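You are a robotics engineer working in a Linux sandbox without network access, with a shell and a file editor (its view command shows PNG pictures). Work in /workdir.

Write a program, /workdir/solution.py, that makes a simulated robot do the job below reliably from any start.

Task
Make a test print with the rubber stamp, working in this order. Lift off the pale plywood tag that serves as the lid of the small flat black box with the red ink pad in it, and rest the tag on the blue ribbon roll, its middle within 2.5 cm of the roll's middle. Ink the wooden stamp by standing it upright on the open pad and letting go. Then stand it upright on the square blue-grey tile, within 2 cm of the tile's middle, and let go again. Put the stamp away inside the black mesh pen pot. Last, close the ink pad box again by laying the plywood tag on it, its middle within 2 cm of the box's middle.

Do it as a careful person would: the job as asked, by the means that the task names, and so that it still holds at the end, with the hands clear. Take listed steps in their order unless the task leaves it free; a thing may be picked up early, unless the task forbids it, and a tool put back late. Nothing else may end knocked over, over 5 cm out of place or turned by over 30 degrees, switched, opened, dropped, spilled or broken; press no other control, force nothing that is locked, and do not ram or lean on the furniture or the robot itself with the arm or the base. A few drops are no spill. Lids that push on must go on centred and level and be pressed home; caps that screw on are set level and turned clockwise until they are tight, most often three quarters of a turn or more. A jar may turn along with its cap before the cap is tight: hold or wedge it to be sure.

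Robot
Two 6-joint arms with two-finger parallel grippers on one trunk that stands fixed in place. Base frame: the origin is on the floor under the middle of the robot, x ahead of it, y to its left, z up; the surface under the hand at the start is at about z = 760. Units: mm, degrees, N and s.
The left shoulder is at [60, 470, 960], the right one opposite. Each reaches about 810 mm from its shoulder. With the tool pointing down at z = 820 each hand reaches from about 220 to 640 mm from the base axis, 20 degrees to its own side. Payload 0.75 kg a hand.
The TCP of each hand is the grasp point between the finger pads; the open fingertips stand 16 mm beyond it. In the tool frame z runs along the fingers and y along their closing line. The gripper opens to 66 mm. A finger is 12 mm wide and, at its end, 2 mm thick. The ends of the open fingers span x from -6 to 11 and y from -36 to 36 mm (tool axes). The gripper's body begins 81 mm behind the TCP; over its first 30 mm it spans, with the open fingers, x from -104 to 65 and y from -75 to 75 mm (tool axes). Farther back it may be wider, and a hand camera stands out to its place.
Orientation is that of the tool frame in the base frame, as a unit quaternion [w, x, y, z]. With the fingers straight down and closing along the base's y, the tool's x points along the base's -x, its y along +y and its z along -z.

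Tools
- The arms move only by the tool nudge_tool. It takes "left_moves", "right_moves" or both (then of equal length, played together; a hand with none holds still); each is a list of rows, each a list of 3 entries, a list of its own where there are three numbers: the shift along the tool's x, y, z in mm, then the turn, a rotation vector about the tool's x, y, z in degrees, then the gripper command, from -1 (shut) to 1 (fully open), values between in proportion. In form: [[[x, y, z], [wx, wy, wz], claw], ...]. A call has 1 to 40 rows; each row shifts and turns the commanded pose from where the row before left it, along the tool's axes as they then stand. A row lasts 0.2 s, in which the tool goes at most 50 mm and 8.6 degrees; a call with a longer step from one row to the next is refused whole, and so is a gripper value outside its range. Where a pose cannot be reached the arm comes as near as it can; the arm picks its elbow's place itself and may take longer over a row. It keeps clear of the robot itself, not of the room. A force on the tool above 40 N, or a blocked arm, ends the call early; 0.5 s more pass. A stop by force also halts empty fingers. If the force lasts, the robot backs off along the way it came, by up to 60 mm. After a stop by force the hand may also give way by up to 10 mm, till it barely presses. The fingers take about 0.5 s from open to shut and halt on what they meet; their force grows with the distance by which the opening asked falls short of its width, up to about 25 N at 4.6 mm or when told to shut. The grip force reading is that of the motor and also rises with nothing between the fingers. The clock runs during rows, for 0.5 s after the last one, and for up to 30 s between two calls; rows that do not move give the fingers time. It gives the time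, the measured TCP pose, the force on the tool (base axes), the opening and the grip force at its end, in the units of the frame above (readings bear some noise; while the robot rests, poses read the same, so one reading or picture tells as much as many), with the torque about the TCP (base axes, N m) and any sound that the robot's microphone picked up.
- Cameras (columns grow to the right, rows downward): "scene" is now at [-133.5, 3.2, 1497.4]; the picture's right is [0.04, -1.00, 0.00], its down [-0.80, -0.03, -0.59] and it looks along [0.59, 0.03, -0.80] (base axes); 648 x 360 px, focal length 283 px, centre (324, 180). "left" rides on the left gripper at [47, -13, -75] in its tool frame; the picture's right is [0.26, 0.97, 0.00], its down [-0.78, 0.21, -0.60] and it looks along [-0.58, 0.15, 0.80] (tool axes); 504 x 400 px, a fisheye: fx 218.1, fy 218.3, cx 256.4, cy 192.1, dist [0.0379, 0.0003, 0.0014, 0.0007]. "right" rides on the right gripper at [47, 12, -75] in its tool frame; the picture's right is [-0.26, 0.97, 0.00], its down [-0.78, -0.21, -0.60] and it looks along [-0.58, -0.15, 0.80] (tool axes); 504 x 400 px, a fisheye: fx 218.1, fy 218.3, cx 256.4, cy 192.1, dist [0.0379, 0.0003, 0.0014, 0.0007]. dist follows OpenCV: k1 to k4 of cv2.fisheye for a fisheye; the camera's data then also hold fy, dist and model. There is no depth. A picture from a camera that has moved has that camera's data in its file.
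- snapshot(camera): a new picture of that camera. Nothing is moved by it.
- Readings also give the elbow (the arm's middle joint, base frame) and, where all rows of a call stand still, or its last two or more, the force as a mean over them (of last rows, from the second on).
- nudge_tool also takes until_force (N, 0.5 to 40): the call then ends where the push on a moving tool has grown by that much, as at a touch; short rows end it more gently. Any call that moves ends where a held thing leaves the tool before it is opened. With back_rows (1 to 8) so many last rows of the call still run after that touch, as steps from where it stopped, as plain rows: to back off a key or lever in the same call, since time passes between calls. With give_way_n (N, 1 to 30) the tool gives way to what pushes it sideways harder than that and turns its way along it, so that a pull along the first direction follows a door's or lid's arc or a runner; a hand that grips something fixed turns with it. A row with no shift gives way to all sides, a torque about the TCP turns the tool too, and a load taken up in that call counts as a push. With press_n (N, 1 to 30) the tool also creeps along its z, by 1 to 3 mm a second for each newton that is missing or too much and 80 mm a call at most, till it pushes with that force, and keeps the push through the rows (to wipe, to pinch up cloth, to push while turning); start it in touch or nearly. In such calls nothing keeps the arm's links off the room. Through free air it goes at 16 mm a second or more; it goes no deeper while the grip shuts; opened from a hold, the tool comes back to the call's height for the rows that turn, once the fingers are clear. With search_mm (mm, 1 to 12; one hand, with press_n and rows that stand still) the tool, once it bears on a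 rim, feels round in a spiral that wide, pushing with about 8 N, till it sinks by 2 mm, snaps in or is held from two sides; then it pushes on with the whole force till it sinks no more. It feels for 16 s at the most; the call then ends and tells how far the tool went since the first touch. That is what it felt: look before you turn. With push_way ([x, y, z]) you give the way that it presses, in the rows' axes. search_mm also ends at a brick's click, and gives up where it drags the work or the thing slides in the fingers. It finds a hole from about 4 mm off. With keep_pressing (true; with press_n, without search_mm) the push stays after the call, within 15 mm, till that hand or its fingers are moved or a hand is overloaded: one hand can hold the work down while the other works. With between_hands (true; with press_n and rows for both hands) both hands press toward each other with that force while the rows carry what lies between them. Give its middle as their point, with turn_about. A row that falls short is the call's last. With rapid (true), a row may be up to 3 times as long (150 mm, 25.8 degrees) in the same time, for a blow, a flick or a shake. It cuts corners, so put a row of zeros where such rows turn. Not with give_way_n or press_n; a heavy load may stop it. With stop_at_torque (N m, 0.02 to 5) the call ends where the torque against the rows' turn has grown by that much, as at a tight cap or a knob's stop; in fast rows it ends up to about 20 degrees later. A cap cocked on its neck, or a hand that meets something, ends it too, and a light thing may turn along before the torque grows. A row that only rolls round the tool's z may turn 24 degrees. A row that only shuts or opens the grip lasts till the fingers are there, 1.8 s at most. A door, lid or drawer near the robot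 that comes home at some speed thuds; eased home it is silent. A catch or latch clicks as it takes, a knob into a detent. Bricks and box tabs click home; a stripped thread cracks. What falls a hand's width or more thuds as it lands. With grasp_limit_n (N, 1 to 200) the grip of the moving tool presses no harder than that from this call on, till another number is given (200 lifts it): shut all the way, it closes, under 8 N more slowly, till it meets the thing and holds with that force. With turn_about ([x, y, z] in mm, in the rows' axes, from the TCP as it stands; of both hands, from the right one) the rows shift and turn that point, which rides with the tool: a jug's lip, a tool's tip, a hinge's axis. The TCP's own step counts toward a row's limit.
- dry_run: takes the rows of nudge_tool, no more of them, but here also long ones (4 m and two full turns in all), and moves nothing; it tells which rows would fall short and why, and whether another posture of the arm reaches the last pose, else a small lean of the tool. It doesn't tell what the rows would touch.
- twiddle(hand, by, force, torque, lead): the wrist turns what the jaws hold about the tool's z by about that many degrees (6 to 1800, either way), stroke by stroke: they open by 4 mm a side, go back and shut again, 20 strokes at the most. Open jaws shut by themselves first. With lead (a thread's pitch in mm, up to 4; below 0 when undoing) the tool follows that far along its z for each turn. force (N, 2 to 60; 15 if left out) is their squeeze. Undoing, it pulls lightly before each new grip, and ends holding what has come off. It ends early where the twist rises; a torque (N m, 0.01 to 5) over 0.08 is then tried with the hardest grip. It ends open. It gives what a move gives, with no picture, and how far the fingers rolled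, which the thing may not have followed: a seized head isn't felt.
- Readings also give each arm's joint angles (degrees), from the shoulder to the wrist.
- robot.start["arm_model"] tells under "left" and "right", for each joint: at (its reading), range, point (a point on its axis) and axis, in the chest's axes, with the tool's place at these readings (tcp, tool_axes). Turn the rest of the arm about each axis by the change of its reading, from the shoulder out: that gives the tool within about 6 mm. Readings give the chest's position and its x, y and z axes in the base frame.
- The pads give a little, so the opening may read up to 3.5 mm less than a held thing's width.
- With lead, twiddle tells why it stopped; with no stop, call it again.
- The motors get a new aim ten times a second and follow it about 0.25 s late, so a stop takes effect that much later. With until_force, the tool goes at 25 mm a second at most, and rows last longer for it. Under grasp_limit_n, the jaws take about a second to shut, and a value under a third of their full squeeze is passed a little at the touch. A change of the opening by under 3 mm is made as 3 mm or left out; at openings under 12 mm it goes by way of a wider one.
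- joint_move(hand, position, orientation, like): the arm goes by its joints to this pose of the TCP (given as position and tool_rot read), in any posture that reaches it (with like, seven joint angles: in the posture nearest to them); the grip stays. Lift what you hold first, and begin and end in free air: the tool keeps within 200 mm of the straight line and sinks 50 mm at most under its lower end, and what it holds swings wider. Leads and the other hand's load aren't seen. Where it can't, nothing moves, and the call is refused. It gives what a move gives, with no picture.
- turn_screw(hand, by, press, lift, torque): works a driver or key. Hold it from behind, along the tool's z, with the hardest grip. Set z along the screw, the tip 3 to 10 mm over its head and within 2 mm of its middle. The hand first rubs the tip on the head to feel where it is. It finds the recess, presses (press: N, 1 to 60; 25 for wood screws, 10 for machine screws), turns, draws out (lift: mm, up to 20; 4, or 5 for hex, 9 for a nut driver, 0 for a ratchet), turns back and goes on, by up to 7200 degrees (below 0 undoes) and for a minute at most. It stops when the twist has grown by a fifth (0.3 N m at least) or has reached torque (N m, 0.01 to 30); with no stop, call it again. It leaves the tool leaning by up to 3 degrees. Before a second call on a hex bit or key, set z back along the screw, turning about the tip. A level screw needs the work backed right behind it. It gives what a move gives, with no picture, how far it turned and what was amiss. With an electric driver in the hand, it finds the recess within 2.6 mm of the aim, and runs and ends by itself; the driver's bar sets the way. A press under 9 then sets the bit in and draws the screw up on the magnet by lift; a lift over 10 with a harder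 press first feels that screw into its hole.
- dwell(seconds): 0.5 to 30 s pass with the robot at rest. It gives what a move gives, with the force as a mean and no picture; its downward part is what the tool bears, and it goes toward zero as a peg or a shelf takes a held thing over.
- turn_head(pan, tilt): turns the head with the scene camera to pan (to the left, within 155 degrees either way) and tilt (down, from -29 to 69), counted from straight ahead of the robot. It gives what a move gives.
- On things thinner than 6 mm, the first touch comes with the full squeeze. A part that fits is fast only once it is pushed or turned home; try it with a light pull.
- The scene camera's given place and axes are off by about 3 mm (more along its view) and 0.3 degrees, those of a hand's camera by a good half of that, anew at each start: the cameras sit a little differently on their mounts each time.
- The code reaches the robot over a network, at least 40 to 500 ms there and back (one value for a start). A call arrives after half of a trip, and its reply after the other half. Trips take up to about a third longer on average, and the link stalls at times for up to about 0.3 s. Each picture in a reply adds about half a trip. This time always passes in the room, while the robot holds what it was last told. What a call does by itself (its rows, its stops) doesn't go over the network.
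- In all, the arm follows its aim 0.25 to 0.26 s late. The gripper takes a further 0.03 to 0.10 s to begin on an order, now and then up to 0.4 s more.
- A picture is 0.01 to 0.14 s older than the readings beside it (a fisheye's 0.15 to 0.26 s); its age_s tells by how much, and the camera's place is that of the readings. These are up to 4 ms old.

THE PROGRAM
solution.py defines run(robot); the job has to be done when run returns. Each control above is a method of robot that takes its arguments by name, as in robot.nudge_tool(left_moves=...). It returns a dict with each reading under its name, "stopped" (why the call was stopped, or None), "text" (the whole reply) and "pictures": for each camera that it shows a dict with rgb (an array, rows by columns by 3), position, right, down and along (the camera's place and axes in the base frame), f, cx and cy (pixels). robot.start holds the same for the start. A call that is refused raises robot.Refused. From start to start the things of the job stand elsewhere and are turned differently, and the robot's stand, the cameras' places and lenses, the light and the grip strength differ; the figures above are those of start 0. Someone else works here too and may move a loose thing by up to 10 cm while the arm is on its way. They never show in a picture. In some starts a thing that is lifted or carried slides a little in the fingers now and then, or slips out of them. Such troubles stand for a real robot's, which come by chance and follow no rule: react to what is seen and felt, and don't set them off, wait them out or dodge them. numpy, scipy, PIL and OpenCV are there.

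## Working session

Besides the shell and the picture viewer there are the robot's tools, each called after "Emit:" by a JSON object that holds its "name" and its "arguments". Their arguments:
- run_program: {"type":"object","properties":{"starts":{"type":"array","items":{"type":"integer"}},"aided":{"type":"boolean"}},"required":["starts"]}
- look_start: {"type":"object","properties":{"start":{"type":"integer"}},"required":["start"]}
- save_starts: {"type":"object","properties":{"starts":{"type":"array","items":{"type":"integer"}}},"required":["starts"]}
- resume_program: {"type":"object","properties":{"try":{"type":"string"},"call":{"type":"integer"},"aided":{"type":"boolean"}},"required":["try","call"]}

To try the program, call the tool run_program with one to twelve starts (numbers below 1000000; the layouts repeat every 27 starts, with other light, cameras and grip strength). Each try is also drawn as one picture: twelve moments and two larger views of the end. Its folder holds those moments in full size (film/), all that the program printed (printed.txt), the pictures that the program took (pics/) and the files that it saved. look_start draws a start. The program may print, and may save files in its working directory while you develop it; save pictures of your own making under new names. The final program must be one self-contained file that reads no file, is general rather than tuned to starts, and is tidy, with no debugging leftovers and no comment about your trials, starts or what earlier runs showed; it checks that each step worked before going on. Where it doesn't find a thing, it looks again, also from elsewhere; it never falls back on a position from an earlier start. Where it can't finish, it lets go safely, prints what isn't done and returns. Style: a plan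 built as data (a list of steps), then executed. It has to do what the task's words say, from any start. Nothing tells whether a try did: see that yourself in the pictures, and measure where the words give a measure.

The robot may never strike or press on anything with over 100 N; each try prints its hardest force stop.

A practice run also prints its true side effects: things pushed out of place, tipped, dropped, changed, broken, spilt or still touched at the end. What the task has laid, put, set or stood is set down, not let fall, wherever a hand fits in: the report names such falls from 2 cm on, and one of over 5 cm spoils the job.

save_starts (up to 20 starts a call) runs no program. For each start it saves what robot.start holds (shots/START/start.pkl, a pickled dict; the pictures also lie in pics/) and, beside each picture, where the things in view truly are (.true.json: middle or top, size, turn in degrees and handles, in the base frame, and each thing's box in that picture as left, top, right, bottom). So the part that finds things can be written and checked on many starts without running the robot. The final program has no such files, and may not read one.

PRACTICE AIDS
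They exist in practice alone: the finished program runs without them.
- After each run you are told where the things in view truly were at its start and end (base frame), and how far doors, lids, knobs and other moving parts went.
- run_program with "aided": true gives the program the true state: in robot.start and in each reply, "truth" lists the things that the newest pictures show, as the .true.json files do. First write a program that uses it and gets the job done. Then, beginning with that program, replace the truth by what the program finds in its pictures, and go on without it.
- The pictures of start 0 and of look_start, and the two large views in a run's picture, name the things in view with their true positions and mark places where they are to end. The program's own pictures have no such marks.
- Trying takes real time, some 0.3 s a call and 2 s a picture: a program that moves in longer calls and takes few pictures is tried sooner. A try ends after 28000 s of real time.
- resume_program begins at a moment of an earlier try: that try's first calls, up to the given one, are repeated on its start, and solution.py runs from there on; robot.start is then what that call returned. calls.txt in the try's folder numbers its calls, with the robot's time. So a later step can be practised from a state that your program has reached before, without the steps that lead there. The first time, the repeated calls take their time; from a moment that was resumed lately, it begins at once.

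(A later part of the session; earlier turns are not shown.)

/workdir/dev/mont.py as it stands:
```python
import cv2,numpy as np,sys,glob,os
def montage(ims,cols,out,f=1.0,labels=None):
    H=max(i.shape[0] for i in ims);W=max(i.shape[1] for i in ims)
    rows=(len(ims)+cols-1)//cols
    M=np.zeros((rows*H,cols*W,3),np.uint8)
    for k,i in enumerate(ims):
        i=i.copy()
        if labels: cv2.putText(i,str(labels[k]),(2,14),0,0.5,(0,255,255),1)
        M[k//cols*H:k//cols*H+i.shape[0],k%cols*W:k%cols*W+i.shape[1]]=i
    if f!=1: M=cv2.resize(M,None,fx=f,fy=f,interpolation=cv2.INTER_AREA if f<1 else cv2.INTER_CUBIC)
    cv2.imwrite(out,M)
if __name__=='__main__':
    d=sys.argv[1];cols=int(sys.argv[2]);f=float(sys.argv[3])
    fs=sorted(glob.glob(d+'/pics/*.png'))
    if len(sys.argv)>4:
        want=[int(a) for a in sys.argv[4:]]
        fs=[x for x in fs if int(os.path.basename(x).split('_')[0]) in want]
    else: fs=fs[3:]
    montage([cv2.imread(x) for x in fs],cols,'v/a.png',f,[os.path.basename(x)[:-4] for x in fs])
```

```bash
cd /workdir && cat src/d_arm.py src/e_bench.py
```

```text
# ---------------------------------------------------------------------- arms

DOWN = np.diag([-1.0, 1.0, -1.0, 1.0])    # fingers down, hand camera on the near side
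FULL_GAP = 66.0
SHOULDER_LEAD = 1.3    # a rising shoulder sticks till its aim is this far ahead


class Arm:
    """One arm: its kinematics, its readings, and how they differ from the truth."""

    def __init__(self, robot, name, side):
        self.robot, self.name = robot, name
        model = robot.start["arm_model"][name]
        shoulder, elbow, wrist = np.array(model["point"])[[1, 3, 5]]
        self.shoulder = shoulder + robot.start["chest position"]
        self.upper, self.fore, self.hand = size(np.diff([shoulder, elbow, wrist, model["tcp"]],
                                                        axis=0))
        self.note(robot.start)
        self.aim = self.sent = self.read    # the pose aimed at, without and with that lead
        self.opening = FULL_GAP
        self.parking = shift(300, 400 * side, 1000) @ DOWN
        self.camera = View(robot.start["pictures"][name])
        self.mount = inverse(self.read) @ self.camera.pose
        self.error = np.zeros(6)    # twist from the read pose to the true one
        self.sighted = False        # whether that twist has been measured yet
        self.load = None            # the thing in the fingers
        self.grasp = None           # the tool's pose in the frame of the load

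    def note(self, reply):
        self.read = shift(reply[f"{self.name}_position"])
        self.read[:3, :3] = Rotation.from_quat(
            np.roll(reply[f"{self.name}_tool_rot"], -1)).as_matrix()
        self.gap = reply[f"{self.name}_finger_gap"]

    @property
    def pose(self):
        return twisted(self.read, self.error)

    def as_read(self, pose):
        return twisted(pose, -self.error)

    def joints(self, poses):
        """Waist, shoulder, elbow and wrist angles that come nearest to these poses."""
        offset = poses[..., :3, 3] - self.hand * poses[..., :3, 2] - self.shoulder
        waist = np.arctan2(offset[..., 1], offset[..., 0])
        cosine = ((size(offset) ** 2 - self.upper ** 2 - self.fore ** 2)
                  / (2 * self.upper * self.fore))
        elbow = np.arccos(np.clip(cosine, -1, 0.985))
        shoulder = (np.arctan2(size(offset[..., :2]), offset[..., 2])
                    - np.arctan2(self.fore * np.sin(elbow), self.upper + self.fore * np.cos(elbow)))
        forearm = Rotation.from_euler("ZY", np.stack([waist, shoulder + elbow], -1)).as_matrix()
        hand = np.swapaxes(forearm, -1, -2) @ poses[..., :3, :3]
        wrist = [np.arctan2(hand[..., 1, 2], hand[..., 0, 2]),
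                 np.arccos(np.clip(hand[..., 2, 2], -1, 1)),
                 np.arctan2(hand[..., 2, 1], -hand[..., 2, 0])]
        return np.degrees(np.stack([waist, shoulder, elbow, *wrist], -1))

    def pose_at(self, joints):
        waist, shoulder, elbow, roll, pitch, spin = joints
        return (shift(self.shoulder) @ turn(Z, waist) @ turn(Y, shoulder) @ shift(self.upper * Z)
                @ turn(Y, elbow) @ shift(self.fore * Z) @ turn(Z, roll) @ turn(Y, pitch)
                @ turn(Z, spin) @ shift(self.hand * Z))

    def strain(self, poses):
        """How awkward the arm is in these poses; infinite where it can't work."""
        _, shoulder, elbow, roll, pitch, spin = np.moveaxis(self.joints(poses), -1, 0)
        cost = (np.maximum(45 - elbow, 0) ** 2 / 120 + np.maximum(35 - pitch, 0) ** 2 / 150
                + np.maximum(np.abs(spin) - 60, 0) / 50)
        works = ((elbow > 20) & (elbow < 150) & (shoulder < 79) & (np.abs(roll) < 110)
                 & (pitch > 12) & (pitch < 118) & (np.abs(spin) < 160))
        return np.where(works, cost, np.inf)

    def line(self, start, end, pace=20.0):
        """Poses from start to end, turning the way the joints do, gently at both ends."""
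        first, last = self.joints(start), self.joints(end)
        count = int(max(size(end[:3, 3] - start[:3, 3]) / pace,
                        size(twist_between(start, end)[3:]) / 4,
                        np.abs(last - first).max() / 4.5)) + 1
        poses = []
        for part in np.arange(1, count + 1) / count:
            part -= 0.6 * np.sin(2 * np.pi * part) / (2 * np.pi)
            pose = self.pose_at(first + part * (last - first))
            pose[:3, 3] = start[:3, 3] + part * (end[:3, 3] - start[:3, 3])
            poses.append(self.pose_at(self.joints(pose)))
        return poses

    def play(self, poses, leads=0.0, openings=None):
        """Send the aim through these poses, one row each."""
        leads = np.broadcast_to(leads, len(poses))
        openings = openings or [self.opening] * len(poses)
        for first in range(0, len(poses), 40):
            rows = []
            for pose, lead, opening in list(zip(poses, leads, openings))[first:first + 40]:
                sent = self.pose_at(self.joints(pose) - (0, lead, 0, 0, 0, 0))
                step = twist_between(np.eye(4), inverse(self.sent) @ sent)
                rows.append([step[:3].tolist(), step[3:].tolist(), 2 * opening / FULL_GAP - 1])
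                self.aim, self.sent, self.opening = pose, sent, opening
            reply = self.robot.nudge_tool(**{f"{self.name}_moves": rows})
            self.note(reply)
            if reply["stopped"]:
                self.aim = self.sent = self.read
                raise Setback(f"the {self.name} arm was stopped: {reply['stopped']}")

    def follow(self, waypoints, pace=20.0):
        """Go through true poses, to within the joints' friction."""
        stops = [self.aim]
        for pose in map(self.as_read, waypoints):
            if size(twist_between(stops[-1], pose)) > 0.5:
                stops.append(pose)
        poses = [pose for start, end in zip(stops, stops[1:])
                 for pose in self.line(start, end, pace)]
        if poses:
            rising = np.diff(self.joints(np.array([self.aim, *poses]))[:, 1]) < 0
            self.play(poses + poses[-1:], SHOULDER_LEAD * np.r_[rising, rising[-1]])

    def rise(self, height):
        self.follow([twisted(raised(self.aim, height), self.error)], pace=10.0)

    def lower(self, target, within=0.9, beyond=0.0):
        """Come down to a true pose, or till the tool bears on something; gives the height left.

        The joints stick, so the aim only ever goes down, by what is still missing.
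        """
        stuck = 0.0
        for _ in range(20):
            miss = (target - self.pose)[:3, 3]
            height, lag = -miss[2], (self.read - self.aim)[2, 3]
            bearing = (stuck > 4 and lag > 9) or (stuck > 2 and beyond > 0 and height < 3)
            if bearing or height + beyond < within:
                break
            if height > 9:
                drop = min(height - (5 if height < 18 else 11), 25) + max(-lag, 0)
            else:
                drop = np.clip(height + beyond, 1.5, 2.7) + max(-lag, 0)
            aim, before = self.as_read(target), self.read[2, 3]
            aim[:3, 3] = self.aim[:3, 3] + np.r_[miss[:2] * np.clip(height / 15, 0, 0.9), -drop]
            poses = self.line(self.aim, aim, pace=8.0)
            self.play(poses + poses[-1:])
            stuck = stuck + drop if before - self.read[2, 3] < 0.3 * drop else 0.0
        return (self.pose - target)[2, 3]

    def grip(self, opening):
        """Work the jaws in a few steps, with the downward push eased."""
        steps = int(np.clip(abs(opening - self.gap) / 8, 1, 4))
        openings = np.clip(np.linspace(self.gap, opening, steps + 1)[1:], 0, FULL_GAP).tolist()
        self.play([self.aim] * (steps + 2), SHOULDER_LEAD / 2, openings + [opening] * 2)
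# ------------------------------------------------------- keeping track of things

RESTING = (3, 3, 0.1, 0.05, 0.05, 4)


class Bench:
    """The table as the robot knows it, and the ways to get to know it."""

    def __init__(self, robot):
        self.robot = robot
        self.arms = [Arm(robot, "left", 1), Arm(robot, "right", -1)]
        self.poses = {}      # where each thing that is not held was last seen
        self.seen = set()    # the things found since a hand last went to work
        self.head = None
        self.scene = None    # the latest picture of the scene camera

    def picture(self, camera):
        return View(self.robot.snapshot(camera=camera)["pictures"][camera])

    def others(self, *things):
        return {other: pose for other, pose in self.poses.items() if other not in things}

    def holder(self, thing):
        return next((arm for arm in self.arms if arm.load is thing), None)

    def calibrate(self, arm):
        """Find the camera's place on its hand, from the outline of the fingertips."""
        view = self.picture(arm.name).seen_from(arm.mount)
        tips = Thing("fingertips", 0, [],
                     [("dark", [finger(FINGER_END, arm.gap, side)]) for side in (-1, 1)], [])
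        body = Body(tips, np.eye(4), (1.5, 1.5, 1.5, 0.01, 0.01, 0.01))
        fit(view, [body], searches=(10, 6, 4, 3, 2, 2))
        if body.match > 0.4:
            arm.mount = inverse(body.pose) @ arm.mount

    def screens(self, arm):
        """What the hand carries through its camera's view, in the tool frame."""
        screens = [(solid, np.eye(4)) for solid in finger_solids(round(arm.gap))]
        if arm.load:
            screens += [(solid, inverse(arm.grasp)) for solid in arm.load.solids]
        return screens

    def check_load(self, arm, view):
        """Measure how the load sits in the fingers."""
        body = Body(arm.load, inverse(arm.grasp), (3, 1, 3, 2, 5, 3))
        fit(view.seen_from(arm.mount), [body], searches=(14, 9, 6, 4, 3, 2, 2),
            screens=self.screens(arm)[:-len(arm.load.solids)])
        if body.match > 0.4:
            arm.grasp = inverse(body.pose)

    def look(self, arm, focus):
        """Correct the poses of the hand and of the things near it by a hand picture."""
        view = self.picture(arm.name)
        if arm.load:
            self.check_load(arm, view)
        view = view.seen_from(arm.pose @ arm.mount)
        near = {thing: pose for thing, pose in self.poses.items()
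                if thing is focus or size(pose[:3, 3] - view.eye) < 330}
        doubt = (4, 4, 4, 0.7, 0.7, 0.7) if arm.sighted else (10, 10, 8, 2, 2, 2)
        screens, best = self.screens(arm), None
        for offset in [(0, 0), *itertools.product((-18, 18), repeat=2)]:
            hand = Body(None, shift(*offset, 0) @ arm.pose, doubt)
            bodies = {thing: Body(thing, pose, RESTING) for thing, pose in near.items()}
            fit(view.seen_from(hand.pose @ arm.mount), list(bodies.values()), hand,
                screens, (16, 11, 8, 5, 3, 2, 2))
            total = sum(body.matched for body in bodies.values())
            if best is None or total > best[0]:
                best = total, hand, bodies
            if arm.sighted and (focus is None or bodies[focus].found):
                break
        _, hand, bodies = best
        if focus and not bodies[focus].found:
            del self.poses[focus]
            pose = self.find(view, focus, [(solid, arm.pose @ at) for solid, at in screens])
            if pose is not None:
                self.poses[focus] = pose
                self.seen.add(focus)
            raise Setback(f"the {focus.name} is not where it was")
        arm.error, arm.sighted = twist_between(arm.read, hand.pose), True
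        self.poses.update({thing: body.pose for thing, body in bodies.items() if body.found})

    def find(self, view, thing, screens=()):
        """The pose of the thing in this picture, if it shows anywhere."""
        others = self.others(thing)
        guesses = [pose for score, pose in candidates(view, thing, others)[:4] if score > 0.3]
        if thing is BOX and TAG in others:
            guesses.append(shift(0, 0, TABLE_Z - others[TAG][2, 3]) @ others[TAG])
        options = [(pose, -0.2 * (lean_of(pose[:3, 2]) > 30), 10) for pose in guesses]
        if thing in self.poses:
            options.append((self.poses[thing], 0.2, 2))
        found = []
        for pose, credit, yaw_doubt in options:
            body = Body(thing, pose, (10, 10, 0.01, 0.01, 0.01, yaw_doubt))
            fit(view, [body], screens=[*screens, *screens_of(others)], searches=(4, 2, 2, 1.5))
            if body.found:
                found.append((body.match + credit, body.pose))
        return max(found, key=lambda item: item[0])[1] if found else None

    def scene_view(self, head):
        if head != self.head:
            self.robot.turn_head(pan=head[0], tilt=head[1])
            self.head = head
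        self.scene = self.picture("scene")
        return self.scene

    def pot_shows_stamp(self, view):
        floor = apply(self.poses[POT], lathe((8, 10), (16, 10), (24, 10), (30, 10)))
        return (view.shows(floor).all()
                and view.sample(view.colours["wood"], view.project(floor)[None]).mean() > 0.2)

    def note_things(self, view, screens):
        """Take from the picture the things that have not been found yet."""
        for thing in THINGS:
            if thing in self.seen or self.holder(thing):
                continue
            pose = self.find(view, thing, screens)
            if thing is STAMP and pose is None and POT in self.seen and self.pot_shows_stamp(view):
                pose = shift(0, 0, POT_FLOOR) @ self.poses[POT]
            if pose is not None:
                self.poses[thing] = pose
                self.seen.add(thing)

    def clearance(self, tool, gap, but=(), load=None):
        """The room between the hand (and a load, as thing and pose) and the things about it."""
        solids = [(solid, tool) for solid in finger_solids(round(gap)) + HOUSING]
        if load:
            solids += [(solid, load[1]) for solid in load[0].solids]
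        points = [apply(pose, thing.skin) for thing, pose in self.others(*but).items()
                  if size((pose - tool)[:2, 3]) < 230]
        if not points:
            return np.inf
        points = np.vstack(points)
        return min(solid.distance(apply(inverse(pose), points)).min() for solid, pose in solids)
```

```bash
cd /workdir && cat src/f_planning.py src/g_moves.py
```

```text
# ------------------------------------------------------------ choosing a move

def pinch(spot, yaw, pitch, depth):
    """The tool pose that closes on a spot lying so deep behind the fingertips."""
    return shift(spot) @ turn(Z, yaw) @ DOWN @ turn(Y, pitch) @ shift(-TIP_X, 0, depth - TIP_Z)


@dataclass
class Handling:
    """How a thing is taken."""
    width: float      # of the part that is gripped
    opening: float    # of the jaws on the way to it
    leeway: tuple     # how far off the tool may be along its x and y, and too low
    grasps: list      # (tool pose in the thing's frame, cost)


def knob_grasps(pitches, depth, dislike):
    return [(pinch((0, 0, 50.5), yaw, pitch, depth), (pitch / dislike) ** 2)
            for yaw in range(0, 360, 15) for pitch in pitches]


# The tag is taken off its middle, where the fingertips pass beside the roll.
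HANDLING = {
    TAG: Handling(TAG_WIDTH, 58, (6, 3.2, 1.7), [
        (pinch((along, 0, tips + 5 * abs(np.sin(np.radians(pitch)))), yaw, pitch, 0),
         cost + (pitch / 20) ** 2)
        for along in (-23, 23) for yaw in (0, 180) for pitch in range(-32, 33, 8)
        for tips, cost in ((-1.0, 0), (0.6, 4))]),
    STAMP: Handling(KNOB_WIDTH, 50, (3.2, 7, 5), knob_grasps(range(-50, 51, 10), 10, 25)),
}
# For the pot the knob is held near the fingertips, so that the stamp reaches far down.
POT_GRASPS = knob_grasps((-12, -6, 0, 6, 12), 7, 8)
THROAT = np.array([0.5, 0, -18.5])    # the fingers fit into the pot up to this point of the tool


def berths(thing, onto):
    """The poses, in the frame of its support, in which the thing may be put, with their cost."""
    if onto is POT:
        return [(shift(0, 0, POT_FLOOR + 15) @ pose, 0) for pose in yaws(360, 30)]
    top = shift(0, 0, onto.height if onto else 0)
    if onto is not BOX:
        return [(top @ pose, 0) for pose in yaws(360, 15)]
    if thing is TAG:
        return [(top, 0), (top @ turn(Z, 180), 3)]
    return [(top @ pose, 5 * pose[1, 0] ** 2) for pose in yaws(360, 15)]


@dataclass
class Move:
    """One hand takes a thing and puts it down."""
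    arm: Arm
    thing: Thing
    grasp: np.ndarray    # the tool's pose in the thing's frame
    onto: Thing          # None for the bare table
    berth: np.ndarray    # the thing's pose in the frame of that support, or in the base frame
    cost: float


def lowest(solids, pose):
    return min(apply(pose, solid.corners)[:, 2].min() for solid in solids) - TABLE_Z


def effort(arm, tools, rise):
    return (arm.strain(tools) + arm.strain(shift(0, 0, rise) @ tools)) / 2


def fits(bench, thing, pose, grasp):
    """Whether the open hand has room at the thing, and clears what the thing rests on."""
    tool, gap = pose @ grasp, HANDLING[thing].opening
    under = [other for other, at in bench.others(thing).items()
             if other.distance(apply(inverse(at), np.r_[pose[:2, 3], TABLE_Z + 3])) < 0]
    return (lowest(finger_solids(gap), tool) > 0.3 and lowest(HOUSING, tool) > 12
            and bench.clearance(tool, gap, but=(thing, *under), load=(thing, pose)) > 3)


def best_move(bench, thing, source, onto, places):
    """The easiest move from the source pose (None if the thing is held) to one of the places."""
    frame = bench.poses[onto] if onto else np.eye(4)
    goals = frame @ np.array([pose for pose, _ in places])
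    moves = []
    for arm in bench.arms if source is not None else [bench.holder(thing)]:
        grasps = ([(arm.grasp, 0)] if source is None
                  else POT_GRASPS if onto is POT else HANDLING[thing].grasps)
        tools = np.array([grasp for grasp, _ in grasps])
        starts = source @ tools if source is not None else arm.pose[None]
        costs = np.array([cost for _, cost in grasps], float)
        if source is not None:
            costs += effort(arm, starts, 50)
        if onto is POT:
            costs += np.where(np.abs(tools[:, 2, 2]) < np.cos(np.radians(17)), np.inf, 0)
        usable = np.flatnonzero(np.isfinite(costs))
        if not len(usable):
            continue
        ends = (goals[:, None] @ tools[usable]).reshape(-1, 4, 4)
        spin = arm.joints(ends)[:, 5].reshape(len(goals), -1) - arm.joints(starts[usable])[:, 5]
        total = (effort(arm, ends, 105 if onto is POT else 50).reshape(spin.shape) + costs[usable]
                 + np.abs(spin) / 200 + np.array([[cost] for _, cost in places]))
        cramped = set()
        for place, column in zip(*np.unravel_index(np.argsort(total, None)[:600], total.shape)):
            if not np.isfinite(total[place, column]) or column in cramped:
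                continue
            grasp = tools[usable[column]]
            if source is not None and not fits(bench, thing, source, grasp):
                cramped.add(column)
            elif fits(bench, thing, goals[place], grasp):
                moves.append(Move(arm, thing, grasp, onto, places[place][0], total[place, column]))
                break
    return min(moves, key=lambda move: move.cost, default=None)


def free_spots(bench, thing):
    """Bare places on the table, those that are nearest to both shoulders first."""
    spots = [np.array([x, y, TABLE_Z]) for x in range(280, 500, 25) for y in range(-250, 251, 25)]
    around = lathe((10, 0), (25, 0), (45, 0), sides=12)
    colours = np.max([image for name, image in bench.scene.colours.items()
                      if name in ("wood", "blue", "red", "dark")], axis=0)
    spots = [spot for spot in spots
             if all(size(apply(pose, other.skin)[:, :2] - spot[:2]).min() > 50
                    for other, pose in bench.others(thing).items())
             and View.sample(colours, bench.scene.project(spot + around)[None]).mean() < 0.1]
    return sorted(spots, key=lambda spot: max(size(spot - arm.shoulder) for arm in bench.arms))


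def plan_move(bench, thing, onto):
    """The next move toward the goal: straight there, or to the table for a fresh grasp."""
    source = None if bench.holder(thing) else bench.poses[thing]
    direct = best_move(bench, thing, source, onto, berths(thing, onto))
    if direct:
        return direct
    relays = []
    for spot in free_spots(bench, thing):
        first = best_move(bench, thing, source, None,
                          [(shift(spot) @ pose, 0) for pose in yaws(360, 30)])
        second = first and best_move(bench, thing, first.berth, onto, berths(thing, onto))
        if second:
            relays.append((first.cost + second.cost, first))
        if len(relays) == 8:
            break
    if not relays:
        raise Setback(f"no hand can take the {thing.name} to the {onto.name}")
    return min(relays, key=lambda relay: relay[0])[1]
# -------------------------------------------------------------- making a move

def is_roomy(bench, arm, tool):
    """Whether the hand and its load pass well over the things and over any low clutter."""
    load = arm.load and (arm.load, tool @ inverse(arm.grasp))
    height = lowest(finger_solids(round(arm.gap)) + HOUSING, tool)
    if load:
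        height = min(height, lowest(arm.load.solids, load[1]))
    return height > 48 and bench.clearance(tool, arm.gap, load=load) > 27


def travel(bench, arm, end):
    """Go up as far as the way calls for, across, and down to the pose."""
    start = twisted(arm.aim, arm.error)
    for height in np.arange(min(start[2, 3], end[2, 3]), 1080, 12):
        via = [raised(pose, max(height - pose[2, 3], 0)) for pose in (start, end)]
        if all(is_roomy(bench, arm, tool) for tool in [via[0], *arm.line(*via)]):
            break
    arm.follow([*via, end])


def park(bench):
    for arm in bench.arms:
        if size((arm.pose - arm.parking)[:3, 3]) > 50:
            travel(bench, arm, arm.parking)


def vantage(bench, arm, focus, hover):
    """A pose near the hovering one from which the load hides little of the focus."""
    def worth(offset):
        tool = shift(offset) @ hover
        screens = [(solid, tool @ pose) for solid, pose in bench.screens(arm)]
        marks = visible_marks(arm.camera.seen_from(tool @ arm.mount), focus, bench.poses[focus],
                              screens + screens_of(bench.poses, but=focus))
        seen = sum(len(points) for _, points, _ in marks)
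        return (min(seen, 80) - 0.2 * size(offset) - 3 * arm.strain(tool)
                - 100 * (not is_roomy(bench, arm, raised(tool, 10))))

    return shift(max(lathe((0, 0), (35, 0), (70, 0), sides=8)[7:], key=worth)) @ hover


def pick(bench, move):
    arm, thing, handling = move.arm, move.thing, HANDLING[move.thing]

    def target():
        return bench.poses[thing] @ move.grasp

    arm.opening = handling.opening
    travel(bench, arm, raised(target(), 30) @ shift(0, 0, -50))
    bench.look(arm, thing)
    for _ in range(4):
        if arm.lower(raised(target(), 20), within=14) > -10:
            bench.look(arm, thing)
        blocked = arm.lower(target()) > 1
        bench.look(arm, thing)
        aside = np.abs((inverse(target()) @ arm.pose)[:2, 3])
        height = (arm.pose - target())[2, 3]
        placed = (aside < handling.leeway[:2]).all() and height > -handling.leeway[2]
        if placed and height < 1.7:
            break
        if blocked or not placed:
            arm.rise(55)
    else:
        raise Setback(f"the fingers don't get to the {thing.name}")
    arm.grip(0)
    if not -6 < arm.gap - handling.width < 0.8:
        arm.grip(handling.opening)
        raise Setback(f"the fingers missed the {thing.name}")
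    arm.load, arm.grasp = thing, move.grasp
    del bench.poses[thing]
    arm.rise(55)


def place(bench, move):
    arm, thing, onto = move.arm, move.thing, move.onto

    def target():
        tool = (bench.poses[onto] if onto else np.eye(4)) @ move.berth @ arm.grasp
        if onto is POT:
            return shift(apply(bench.poses[POT], POT.height * Z) - apply(tool, THROAT)) @ tool
        return tool

    entry = POT.height - move.berth[2, 3] if onto is POT else 0
    hover = raised(target(), entry + 50)
    travel(bench, arm, vantage(bench, arm, onto, hover) if onto else hover)
    bench.look(arm, onto)
    arm.follow([raised(target(), entry + 50)])
    if thing is STAMP:
        arm.lower(raised(target(), entry + 15), within=14)
        bench.look(arm, onto)
    if onto is POT:
        arm.lower(raised(target(), 20), within=14)
        bench.look(arm, onto)
        if arm.lower(target()) > 12:
            raise Setback("the stamp doesn't go down into the pot")
    elif not -7 < arm.lower(target(), beyond=8 if thing is TAG else 2.5) < 9:
        raise Setback(f"the {thing.name} doesn't come to bear where it should")
    bench.poses[thing] = arm.pose @ inverse(arm.grasp)
    bench.poses[thing][2, 3] = TABLE_Z + (POT_FLOOR if onto is POT else onto.height if onto else 0)
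    arm.grip(HANDLING[thing].width + (4 if onto is POT else 7 if thing is TAG else 14))
    arm.load = None
    if onto is POT and arm.gap < arm.opening - 1.5:    # wedged in the pot, the fingers would lift it
        arm.grip(arm.gap - 3)
    arm.rise(75)
    bench.look(arm, POT if onto is POT else thing)


# -------------------------------------------------------------------- the job

@dataclass
class Step:
    text: str
    thing: Thing
    onto: Thing
    within: float    # how far from the middle of its support the thing may be seen

    def holds(self, bench):
        if self.thing not in bench.seen or self.onto not in bench.poses:
            return False
        pose = inverse(bench.poses[self.onto]) @ bench.poses[self.thing]
        return size(pose[:2, 3]) < self.within and (self.onto is POT or lean_of(pose[:3, 2]) < 10)

    def missing(self, bench):
        """The things that have to be found before anything can be done about this step."""
        return [] if self.holds(bench) else [thing for thing in (self.thing, self.onto)
                                             if thing not in bench.seen and not bench.holder(thing)]


PLAN = [
    Step("lift the tag off the box and rest it on the ribbon roll", TAG, ROLL, 17),
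    Step("ink the stamp by standing it on the pad", STAMP, BOX, 14),
    Step("stand the stamp on the tile", STAMP, TILE, 14),
    Step("put the stamp into the pen pot", STAMP, POT, 30),
    Step("close the box with the tag", TAG, BOX, 13),
]
ROUNDS = 8


HEAD_POSES = [(0, 52), (0, 62), (-25, 54), (25, 54)]


def outlooks(bench):
    """Pictures of the table: the usual one first, then from elsewhere."""
    park(bench)
    for head in HEAD_POSES:
        yield bench.scene_view(head), ()


def survey(bench, step):
    """Look at the table till what the step needs is found."""
    pictures = outlooks(bench)
    while step.missing(bench):
        picture = next(pictures, None)
        if picture is None:
            names = " and the ".join(thing.name for thing in step.missing(bench))
            raise Setback(f"can't find the {names}")
        bench.note_things(*picture)


def carry_out(bench, step):
    """Move the thing till the step is seen to hold. Tells whether it does."""
    for round_ in range(ROUNDS + 1):
        try:
            survey(bench, step)
            if step.holds(bench):
                return True
            if round_ < ROUNDS:
                bench.seen.clear()
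                move = plan_move(bench, step.thing, step.onto)
                if not move.arm.load:
                    pick(bench, move)
                place(bench, move)
        except Setback as setback:
            print(f"Setback: {setback}")
            for arm in bench.arms:
                if arm.load and arm.gap < 10:
                    arm.load = None
    return False


def run(robot):
    bench = Bench(robot)
    for arm in bench.arms:
        arm.follow([arm.parking])
        bench.calibrate(arm)
    for index, step in enumerate(PLAN):
        if not carry_out(bench, step):
            print("Not done:", "; ".join(left.text for left in PLAN[index:]))
            return
        print("Done:", step.text)
```

```bash
cd /workdir && cat dev/wrap.py dev/lib.py dev/ed.py dev/over.py dev/pics.py dev/replay.py; ls runs dev; cat runs/010_start101/printed.txt; tail -80 runs/010_start101/dbg.txt
```

```text
# ---- development only
import pickle, traceback
np.set_printoptions(suppress=True, precision=1, linewidth=200)
_NAMES={'plywood gift tag':TAG,'ink pad':BOX,'rubber stamp':STAMP,'drip tile':TILE,'ribbon roll':ROLL,'pen pot':POT}
_LOG=[];_OUT=[];_N=[0]
def _p(*a): _OUT.append(f'[{len(_LOG)}] '+' '.join(str(x) for x in a))
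class _Rec:
    def __init__(s,r): s._r=r;s.start=r.start;s.Refused=r.Refused
    def __getattr__(s,n):
        def f(**k):
            rep=getattr(s._r,n)(**k);c=dict(rep)
            c['pictures']={a:{**b,'rgb':cv2.imencode('.png',np.asarray(b['rgb'],np.uint8))[1]} for a,b in (rep.get('pictures') or {}).items()}
            _LOG.append((n,k,c))
            if rep.get('stopped'): _p('STOPPED',rep['stopped'])
            return rep
        return f
_fit=fit;_last=[None,None,0]
def fit(view,bodies,carrier=None,*a,**k):
    _fit(view,bodies,carrier,*a,**k)
    if carrier is None or _last[1] is not view.rgb or sum(b.matched for b in bodies)>=_last[2]: _last[0]=bodies
    if carrier is not None: _last[1:]=view.rgb,sum(b.matched for b in _last[0])
def _wrap(cls,name,after):
    f=getattr(cls,name)
    def g(self,*a,**k):
        try: r=f(self,*a,**k)
        except Setback as e: _p('FAIL',name,e);after(self,None,*a,**k);raise
        after(self,r,*a,**k);return r
    setattr(cls,name,g)
def _ms(): return ' '.join(f'{b.thing.name[:4]}:{b.matched}/{b.visible}' for b in _last[0] if b.visible)
def _ps(P): return f'{P[:3,3]} y{np.degrees(np.arctan2(P[1,0],P[0,0])):.0f} l{lean_of(P[:3,2]):.0f}'
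_wrap(Bench,'look',lambda s,r,arm,focus,*a,**k:_p(' look',arm.name,focus and focus.name,_ms(),'err',arm.error,_ps(s.poses[focus]) if focus in s.poses else ''))
_wrap(Bench,'check_load',lambda s,r,arm,v:_p(' load',_ms(),'gap',arm.gap,'grasp',arm.grasp[:3,3],'z',arm.grasp[:3,2]*57.3))
_wrap(Bench,'calibrate',lambda s,r,arm:_p('calib',_ms(),arm.mount[:3,3]))
_wrap(Bench,'note_things',lambda s,r,*a:_p('survey',' | '.join(f'{t.name[:4]}{"" if t in s.seen else "?"} {_ps(P)}' for t,P in s.poses.items())))
_wrap(Arm,'lower',lambda s,r,t,**k:_p('  lower',twist_between(t,s.pose),'lead',(s.read-s.aim)[:3,3]))
_wrap(Arm,'grip',lambda s,r,o:_p('  grip',o,s.gap,s.pose[:3,3]))
_ST=[]
def _keep(s,r,arm,focus,*a,**k): _ST.append((len(_LOG),arm.name,arm.pose,arm.mount,arm.gap,arm.load and arm.load.name,arm.grasp,{t.name:P for t,P in s.poses.items()},focus and focus.name))
_wrap(Bench,'look',_keep)
_plan=plan_move
def plan_move(b,t,o):
    m=_plan(b,t,o);_p('PLAN',m.arm.name,t.name,'->',m.onto and m.onto.name,f'cost {m.cost:.1f} grasp',m.grasp[:3,3],f'lean {lean_of(m.grasp[:3,2]):.0f}',_ps(m.berth));return m
_run=run
def run(robot):
    try: _run(_Rec(robot))
    except Exception: _p(traceback.format_exc());print(traceback.format_exc()[-600:])
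    finally:
        pickle.dump((dict(robot.start),_LOG),open('log.pkl','wb'));pickle.dump(_ST,open('st.pkl','wb'));open('dbg.txt','w').write('\n'.join(_OUT)+'\n')
import sys,json,pickle,glob,time
sys.path.insert(0,'/workdir/dev')
from mont import montage
exec(''.join(open(f).read() for f in sorted(glob.glob('/workdir/src/*.py'))))
np.set_printoptions(suppress=True,precision=2,linewidth=200)
NAMES={'plywood gift tag':TAG,'ink pad':BOX,'rubber stamp':STAMP,'drip tile':TILE,'ribbon roll':ROLL,'pen pot':POT}
def truth(s):
    T={}
    for c in ('scene','left','right'):
        for t in json.load(open(f'/workdir/shots/{s}/pics/000_{c}.true.json'))['things']:
            if t['name'] in NAMES and t['centre'][0]<700: T.setdefault(NAMES[t['name']],shift(*t['centre'][:2],t['foot_top_z'][0])@turn(Z,t['yaw']))
    return T
def start(s): return pickle.load(open(f'/workdir/shots/{s}/start.pkl','rb'))
def read_pose(r,h):
    P=shift(r[h+'_position']);P[:3,:3]=Rotation.from_quat(np.roll(r[h+'_tool_rot'],-1)).as_matrix();return P
def draw(view,poses,screens=(),f=1):
    im=cv2.resize(view.rgb[...,::-1].astype(np.uint8),None,fx=f,fy=f,interpolation=cv2.INTER_CUBIC)
    for th,P in poses.items():
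        for c,p,t in visible_marks(view,th,P,list(screens)+screens_of(poses,th)):
            for u in view.project(p): cv2.circle(im,tuple(np.round((u+.5)*f-.5).astype(int).tolist()),0,(0,255,0) if c in('red',) else (0,0,255),-1)
    return im

def load(run):
    d=run if run.startswith('runs') else sorted(glob.glob('runs/'+run+'*'))[0]
    st,L=pickle.load(open(d+'/log.pkl','rb'))
    for n,k,r in L:
        for p in r['pictures'].values(): p['rgb']=cv2.imdecode(p['rgb'],1)
    return st,L
def truth_of(r):
    T={}
    for t in r.get('truth') or []:
        if t['name'] in NAMES and t['centre'][0]<700: T.setdefault(NAMES[t['name']],t)
    return T
import re
def sub(p,a,b):
    s=open(p).read();assert a in s,(p,a);open(p,'w').write(s.replace(a,b))
def between(p,a,b,new):
    s=open(p).read();i=s.index(a);j=s.index(b,i) if b else len(s);open(p,'w').write(s[:i]+new+s[j:])
import sys
exec(open('dev/lib.py').read())
BY={t.name:t for t in THINGS}
def states(run):
    st,L=load(run);d=sorted(glob.glob('runs/'+run+'*'))[0];out={}
    for k,h,pose,mount,gap,ld,grasp,poses,focus in pickle.load(open(d+'/st.pkl','rb')):
        poses={BY[n]:P for n,P in poses.items()}
        if ld: poses[BY[ld]]=pose@inverse(grasp)
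        out[k]=(View(L[k-1][2]['pictures'][h]).seen_from(pose@mount),poses,[(s,pose) for s in finger_solids(round(gap))],pose,gap)
    return out,L
if __name__=='__main__':
    S,L=states(sys.argv[1]);ims=[]
    for k in map(int,sys.argv[3:]):
        v,poses,scr,*_=S[k];ims.append(draw(v,poses,scr,2)[0:520,200:840])
    montage(ims,int(sys.argv[2]),'v/a.png',1,sys.argv[3:])
import sys,pickle,cv2,numpy as np,glob
sys.path.insert(0,'/workdir/dev')
from mont import montage
d=glob.glob('runs/'+sys.argv[1]+'*')[0] if not sys.argv[1].startswith('runs') else sys.argv[1]
st,L=pickle.load(open(d+'/log.pkl','rb'));cols=int(sys.argv[2]);f=float(sys.argv[3]);ims=[];lab=[]
for k in map(int,sys.argv[4:]):
    for p in L[k-1][2]['pictures'].values():
        im=cv2.imdecode(p['rgb'],1)[...,::-1]
        if im.shape[1]>600: im=cv2.resize(im[60:260,198:450],None,fx=2,fy=2,interpolation=cv2.INTER_CUBIC)
        ims.append(np.ascontiguousarray(im));lab.append(k)
montage(ims,cols,'v/a.png',f,lab)
# replays a run's replies through solution.py (as long as the calls agree in kind)
import sys,os,glob,pickle,cv2
d=sorted(glob.glob('/workdir/runs/'+sys.argv[1]+'*'))[0]
st,L=pickle.load(open(d+'/log.pkl','rb'))
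class Robot:
    start=st;i=0
    class Refused(Exception): pass
    def __getattr__(s,n):
        def f(**k):
            if s.i>=len(L) or L[s.i][0]!=n: raise RuntimeError(f'diverged at {s.i+1}')
            r=dict(L[s.i][2]);s.i+=1
            r['pictures']={a:{**p,'rgb':cv2.imdecode(p['rgb'],1)} for a,p in r['pictures'].items()};return r
        return f
os.makedirs('/workdir/v/replay',exist_ok=True);src=open('/workdir/solution.py').read();os.chdir('/workdir/v/replay')
import time;t=time.process_time()
exec(src);run(Robot());print('cpu',time.process_time()-t)
dev:
base.py
cal.py
ed.py
kin.py
lib.py
mont.py
moves.py
over.py
pics.py
replay.py
rows.py
t1.py
t10.py
t11.py
t12.py
t13.py
t14.py
t2.py
t3.py
t4.py
t5.py
t6.py
t7.py
t8.py
t9.py
vis0.py
wrap.py

runs:
003_start0
004_start17
004_start8
005_start15
006_start7
007_start1
008_start0
009_start13
009_start21
009_start22
009_start26
009_start4
009_start9
010_start101
010_start102
010_start103
010_start104
010_start105
010_start106
010_start107
010_start40
Done: lift the tag off the box and rest it on the ribbon roll
Done: ink the stamp by standing it on the pad
Done: stand the stamp on the tile
Done: put the stamp into the pen pot
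Setback: the ink pad box is not where it was
Done: close the box with the tag
[44]   grip 0 23.4 [334.1 -81.9 816.6]
[47]  load stam:103/135 gap 23.4 grasp [-0.8 -0.  55.6] z [-19.    1.3 -54. ]
[47]  look left ink pad box pen :45/63 ink :177/229 err [-0.7 -5.9  2.1 -1.5 -2.5 -0.4] [433.9   5.1 760. ] y179 l0
[50]   lower [ 0.2  0.1  4.9 -0.4 -0.  -0.4] lead [ 0.6 -2.3  6.1]
[51]  load stam:119/135 gap 23.0 grasp [-1.2  0.1 55.3] z [-18.7   1.8 -54.1]
[51]  look left ink pad box pen :36/53 ink :205/270 err [-0.4 -5.2  2.1 -1.6 -2.1 -0.5] [433.8   5.7 760. ] y179 l0
[56]   lower [ 1.3 -0.4 -0.1 -0.5 -0.6  0.2] lead [ 3.6 -1.4  8.9]
[57]   grip 39.0 39.0 [435.3   5.2 827.4]
[59]  look left stamp pen :66/88 ink :250/291 stam:125/127 err [-0.1 -4.4  1.9 -1.9 -2.1 -0.5] [435.6   4.9 775. ] y178 l1
[61] survey ribb? [277.7 119.9 760. ] y-0 l0 | tile [ 364.3 -176.1  760. ] y-0 l0 | pen  [383.1 207.5 760. ] y6 l0 | tag [273.4 117.9 785. ] y-15 l1 | ink  [433.    3.7 760. ] y179 l0 | stam [438.5   2.6 775. ] y178 l1
[61] PLAN right stamp -> tile cost 0.8 grasp [-0.  -1.1 57.8] lean 20 [0. 0. 6.] y165 l0
[63]  look right stamp ribb:33/40 tag:94/94 ink :257/310 stam:109/143 err [ 2.7  1.7  4.6  1.3  2.2 -1. ] [433.9   5.  775. ] y179 l1
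[66]   lower [ 0.2 -0.2  8.6  0.3 -0.2 -0.2] lead [1.9 1.2 6.5]
[67]  look right stamp ribb:36/41 pen :124/136 tag:49/51 ink :240/308 stam:110/154 err [ 4.5 -0.1  4.1  1.7  2.4 -1.2] [434.8   4.5 775. ] y178 l1
[71]   lower [-0.4  0.4 -0.1  0.6 -0.5 -0.2] lead [1.7 1.8 7.8]
[72]  look right stamp ribb:20/20 pen :116/146 ink :216/289 stam:127/173 err [ 5.1  0.2  3.9  1.5  2.5 -1.2] [434.8   4.3 775. ] y178 l1
[73]   grip 0 22.6 [433.7   6.5 831.4]
[76]  load stam:96/131 gap 22.6 grasp [-0.1 -3.6 54.1] z [ -1.  -10.8 -56.3]
[76]  look right tile tile:115/120 ink :57/108 err [ 6.4 -0.7  4.   1.8  2.6 -1.4] [ 365.1 -175.1  760. ] y-0 l0
[79]   lower [ 0.6  0.6  5.4  0.6 -0.4 -0.3] lead [2.7 3.5 7.6]
[80]  load stam:102/130 gap 22.6 grasp [-0.2 -3.9 54. ] z [ -0.9 -10.4 -56.3]
[80]  look right tile tile:118/127 ink :117/214 err [ 6.4 -0.6  2.6  1.5  2.7 -1.5] [ 365.7 -175.   760. ] y-0 l0
[84]   lower [ 0.3 -0.9  1.7  0.7 -0.7 -0.3] lead [2.4 2.8 9.7]
[85]   grip 39.0 38.6 [ 366.6 -172.6  819.4]
[87]  look right stamp tile:172/181 ink :151/276 stam:102/129 err [ 4.2 -0.5  3.5  1.6  1.9 -1.4] [ 365.8 -176.8  766. ] y168 l1
[89] survey ribb? [277.5 119.5 760. ] y-1 l0 | tile [ 356.4 -178.1  760. ] y-0 l0 | pen  [383.2 207.5 760. ] y6 l0 | tag [273.4 117.8 785. ] y-16 l1 | ink  [432.9   2.7 760. ] y179 l0 | stam [ 365.3 -178.9  766. ] y167 l1
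[89] PLAN right stamp -> None cost 0.0 grasp [ 0.9 -3.4 57. ] lean 0 [280. -25. 760.] y180 l0
[91]  look right stamp tile:176/198 ink :156/258 stam:111/128 err [ 0.5 -2.5  4.2  1.4  2.4 -1.7] [ 362.8 -179.1  766. ] y165 l1
[94]   lower [ 0.6 -0.1 10.7  1.  -0.3 -0. ] lead [1.7 3.4 8. ]
[95]  look right stamp tile:142/159 ink :162/300 stam:111/131 err [ 1.  -2.5  3.   1.3  2.1 -1.8] [ 362.9 -178.9  766. ] y166 l1
[99]   lower [-0.5 -0.7 -0.4  0.7 -0.3 -0.5] lead [1.9 2.7 7.3]
[100]  look right stamp tile:126/140 ink :167/304 stam:111/136 err [ 1.6 -2.4  2.3  1.1  1.9 -1.8] [ 362.9 -178.8  766. ] y164 l1
[101]   grip 0 22.7 [ 362.  -176.3  821.2]
[104]  load stam:96/108 gap 22.7 grasp [ 1.1 -4.1 53.8] z [  0.4   1.6 -57.3]
[104]  look right None ribb:43/48 tag:121/121 ink :205/355 err [ 1.4  2.6  1.9  0.2  2.5 -1.7] 
[107]   lower [ 0.1  0.7 11.8  0.8 -0.7 -0.3] lead [2.1 3.7 8.9]
[108]  load stam:96/108 gap 22.7 grasp [ 1.  -4.3 53.5] z [  0.4   1.9 -57.3]
[108]  look right None ribb:53/53 tag:122/122 ink :199/375 err [ 2.1  1.7  3.1 -0.2  2.8 -1.8] 
[112]   lower [ 1.1  0.5  1.5  1.  -0.7  0.1] lead [ 4.   3.4 10.1]
[113]   grip 39.0 39.5 [279.1 -20.8 813. ]
[115]  look right stamp ribb:43/43 tag:162/164 ink :165/338 stam:106/124 err [ 1.1  0.9  4.2  0.1  2.8 -1.9] [281.6 -25.  760. ] y-179 l1
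[117] survey ribb? [275.3 119.5 760. ] y-0 l0 | tile [ 363.1 -176.2  760.1] y1 l0 | pen  [383.2 207.7 760. ] y6 l0 | tag [273.4 117.9 785. ] y-15 l1 | ink  [432.9   2.6 760. ] y179 l0 | stam [279.4 -28.5 760. ] y-179 l1
[117] PLAN left stamp -> pen pot cost 0.0 grasp [-3.4  0.9 60. ] lean 0 [ 0.  0. 19.] y-150 l0
[119]  look left stamp ribb:33/56 tag:168/170 ink :215/299 stam:100/117 err [-3.8 -5.1  1.1 -2.3 -1.8 -0.3] [281.6 -26.9 760. ] y-180 l1
[122]   lower [ 1.1 -0.3  6.8 -0.4 -0.7  0. ] lead [ 1.8 -2.7  7.5]
[123]  look left stamp ribb:45/52 pen :71/88 tag:136/136 ink :150/309 stam:108/115 err [-4.3 -5.5  0.9 -2.2 -2.  -0.5] [281.5 -26.1 760. ] y-178 l1
[127]   lower [ 0.7  0.9 -1.2  0.1 -0.5 -0.1] lead [ 3.6 -1.   5.1]
[128]  look left stamp ribb:50/57 pen :44/70 tag:113/113 ink :166/344 stam:116/124 err [-3.4 -5.  -1.  -2.  -2.  -0.6] [281.1 -25.6 760. ] y-178 l1
[129]   grip 0 23.2 [284.9 -26.  814.8]
[132]  load stam:102/112 gap 23.0 grasp [-5.4  1.2 54.1] z [ -0.5  -0.5 -57.3]
[132]  look left pen pot pen :182/213 err [-0.4 -5.3  1.1 -0.4 -2.6 -0.6] [379.7 203.7 760. ] y5 l0
[135]   lower [ 0.1  0.1  5.1 -0.5 -0.4 -0.2] lead [ 2.  -0.7  6.4]
[136]  load stam:108/114 gap 23.0 grasp [-5.5  1.2 54. ] z [ -0.6  -0.3 -57.3]
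[136]  look left pen pot pen :194/233 ink :146/160 err [ 1.1 -5.4  0.6 -0.4 -2.4 -0.3] [380.4 203.6 760. ] y5 l0
[139]   lower [-0.3  0.7 11.  -0.6 -0.2  0.1] lead [ 3.8 -0.6  6.2]
[140]  load stam:99/113 gap 23.0 grasp [-5.3  1.1 53.6] z [ -0.9  -0.  -57.3]
[140]  look left pen pot pen :191/248 ink :54/71 err [ 1.4 -6.5 -0.  -0.4 -2.4 -0.2] [380.9 202.6 760. ] y5 l0
[144]   lower [-0.8 -0.7  0.3 -0.8 -0.5  0.1] lead [ 2.5 -2.7  6.8]
[145]   grip 29.0 29.0 [380.7 202.5 839.5]
[147]  look left pen pot pen :260/309 ink :108/128 stam:110/116 err [ 1.4 -6.1  1.1 -0.4 -2.5 -0.2] [379.7 203.4 760. ] y5 l0
[149] survey ribb? [275.7 119.6 760. ] y-2 l0 | tile [ 363.5 -176.   760.1] y1 l0 | pen  [382.6 208.  760. ] y5 l0 | tag [273.4 117.9 785. ] y-15 l1 | ink  [432.9   2.4 760. ] y177 l0 | stam [379.9 205.9 764. ] y-147 l1
[149] PLAN left tag -> ink pad box cost 2.3 grasp [28.8  0.  15.5] lean 8 [ 0.  0. 15.] y0 l0
[151]  look left tag ribb:15/119 pen :83/92 tag:174/177 ink :137/168 err [-0.5 -4.6 -1.1 -0.9 -2.8 -0.3] [274.6 118.4 785. ] y-15 l1
[153]   lower [ 0.3 -1.1 13.4 -0.5 -0.7  0.5] lead [ 4.9 -0.7  6. ]
[154]  look left tag ribb:15/119 pen :40/41 tag:171/177 ink :78/186 err [-1.  -4.3 -0.8 -1.  -3.  -0.4] [273.8 118.5 785. ] y-15 l1
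[158]   lower [-0.9 -0.4 -0.3 -0.7 -0.7  0.1] lead [ 3.3 -1.9  5.9]
[159]  look left tag ribb:16/119 tag:137/151 ink :78/195 err [-0.2 -4.9 -1.1 -0.7 -2.6 -0.5] [273.9 117.9 785. ] y-15 l1
[160]   grip 0 49.0 [300.4 110.7 800.2]
[164]  load tag:120/136 gap 49.0 grasp [28.5  0.3 15.1] z [ -7.3  -1.1 -56.8]
[164] FAIL look the ink pad box is not where it was
[164]  look left ink pad box tile:103/103 pen :40/59 stam:23/43 err [-0.2 -4.9 -1.1 -0.7 -2.6 -0.5] 
[164] FAIL look the ink pad box is not where it was
[167] survey ribb [275.8 118.2 760. ] y-2 l0 | tile [ 363.2 -176.2  760.1] y1 l0 | pen  [382.7 208.1 760. ] y5 l0 | stam [381.4 207.2 764. ] y-147 l1 | ink  [432.9   2.3 760. ] y177 l0
[167] PLAN left tag -> ink pad box cost 2.2 grasp [28.5  0.3 15.1] lean 7 [ 0.  0. 15.] y0 l0
[170]  load tag:125/138 gap 49.0 grasp [28.3  0.2 15.1] z [ -7.2  -0.9 -56.8]
[170]  look left ink pad box tile:110/110 pen :38/64 stam:27/47 ink :8/8 err [ 0.8 -5.2  0.4 -2.  -2.4 -0.9] [434.9   3.1 760. ] y179 l0
[177]   lower [ 0.8  0.7 -0.1 -0.5 -0.4 -0.1] lead [ 2.1 -1.2  9.2]
[178]   grip 57.0 57.0 [407.6   3.4 789.3]
[180]  look left tag tile:70/70 pen :40/43 stam:15/20 ink :105/269 tag:174/177 err [ 2.1 -6.9  0.5 -1.9 -2.  -0.8] [435.4   4.3 775. ] y178 l1
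[183] survey ribb [274.9 119.5 760. ] y-2 l0 | tile [ 363.5 -176.3  760.1] y-0 l0 | pen  [382.6 208.1 760. ] y3 l0 | stam [381.  207.2 764. ] y-147 l1 | ink ? [434.9   3.1 760. ] y179 l0 | tag [433.3   4.7 775. ] y178 l1
```

```bash
cd /workdir && python dev/pics.py 010_start101 2 1.3 164 170 180 147
```

```text
(no output)
```

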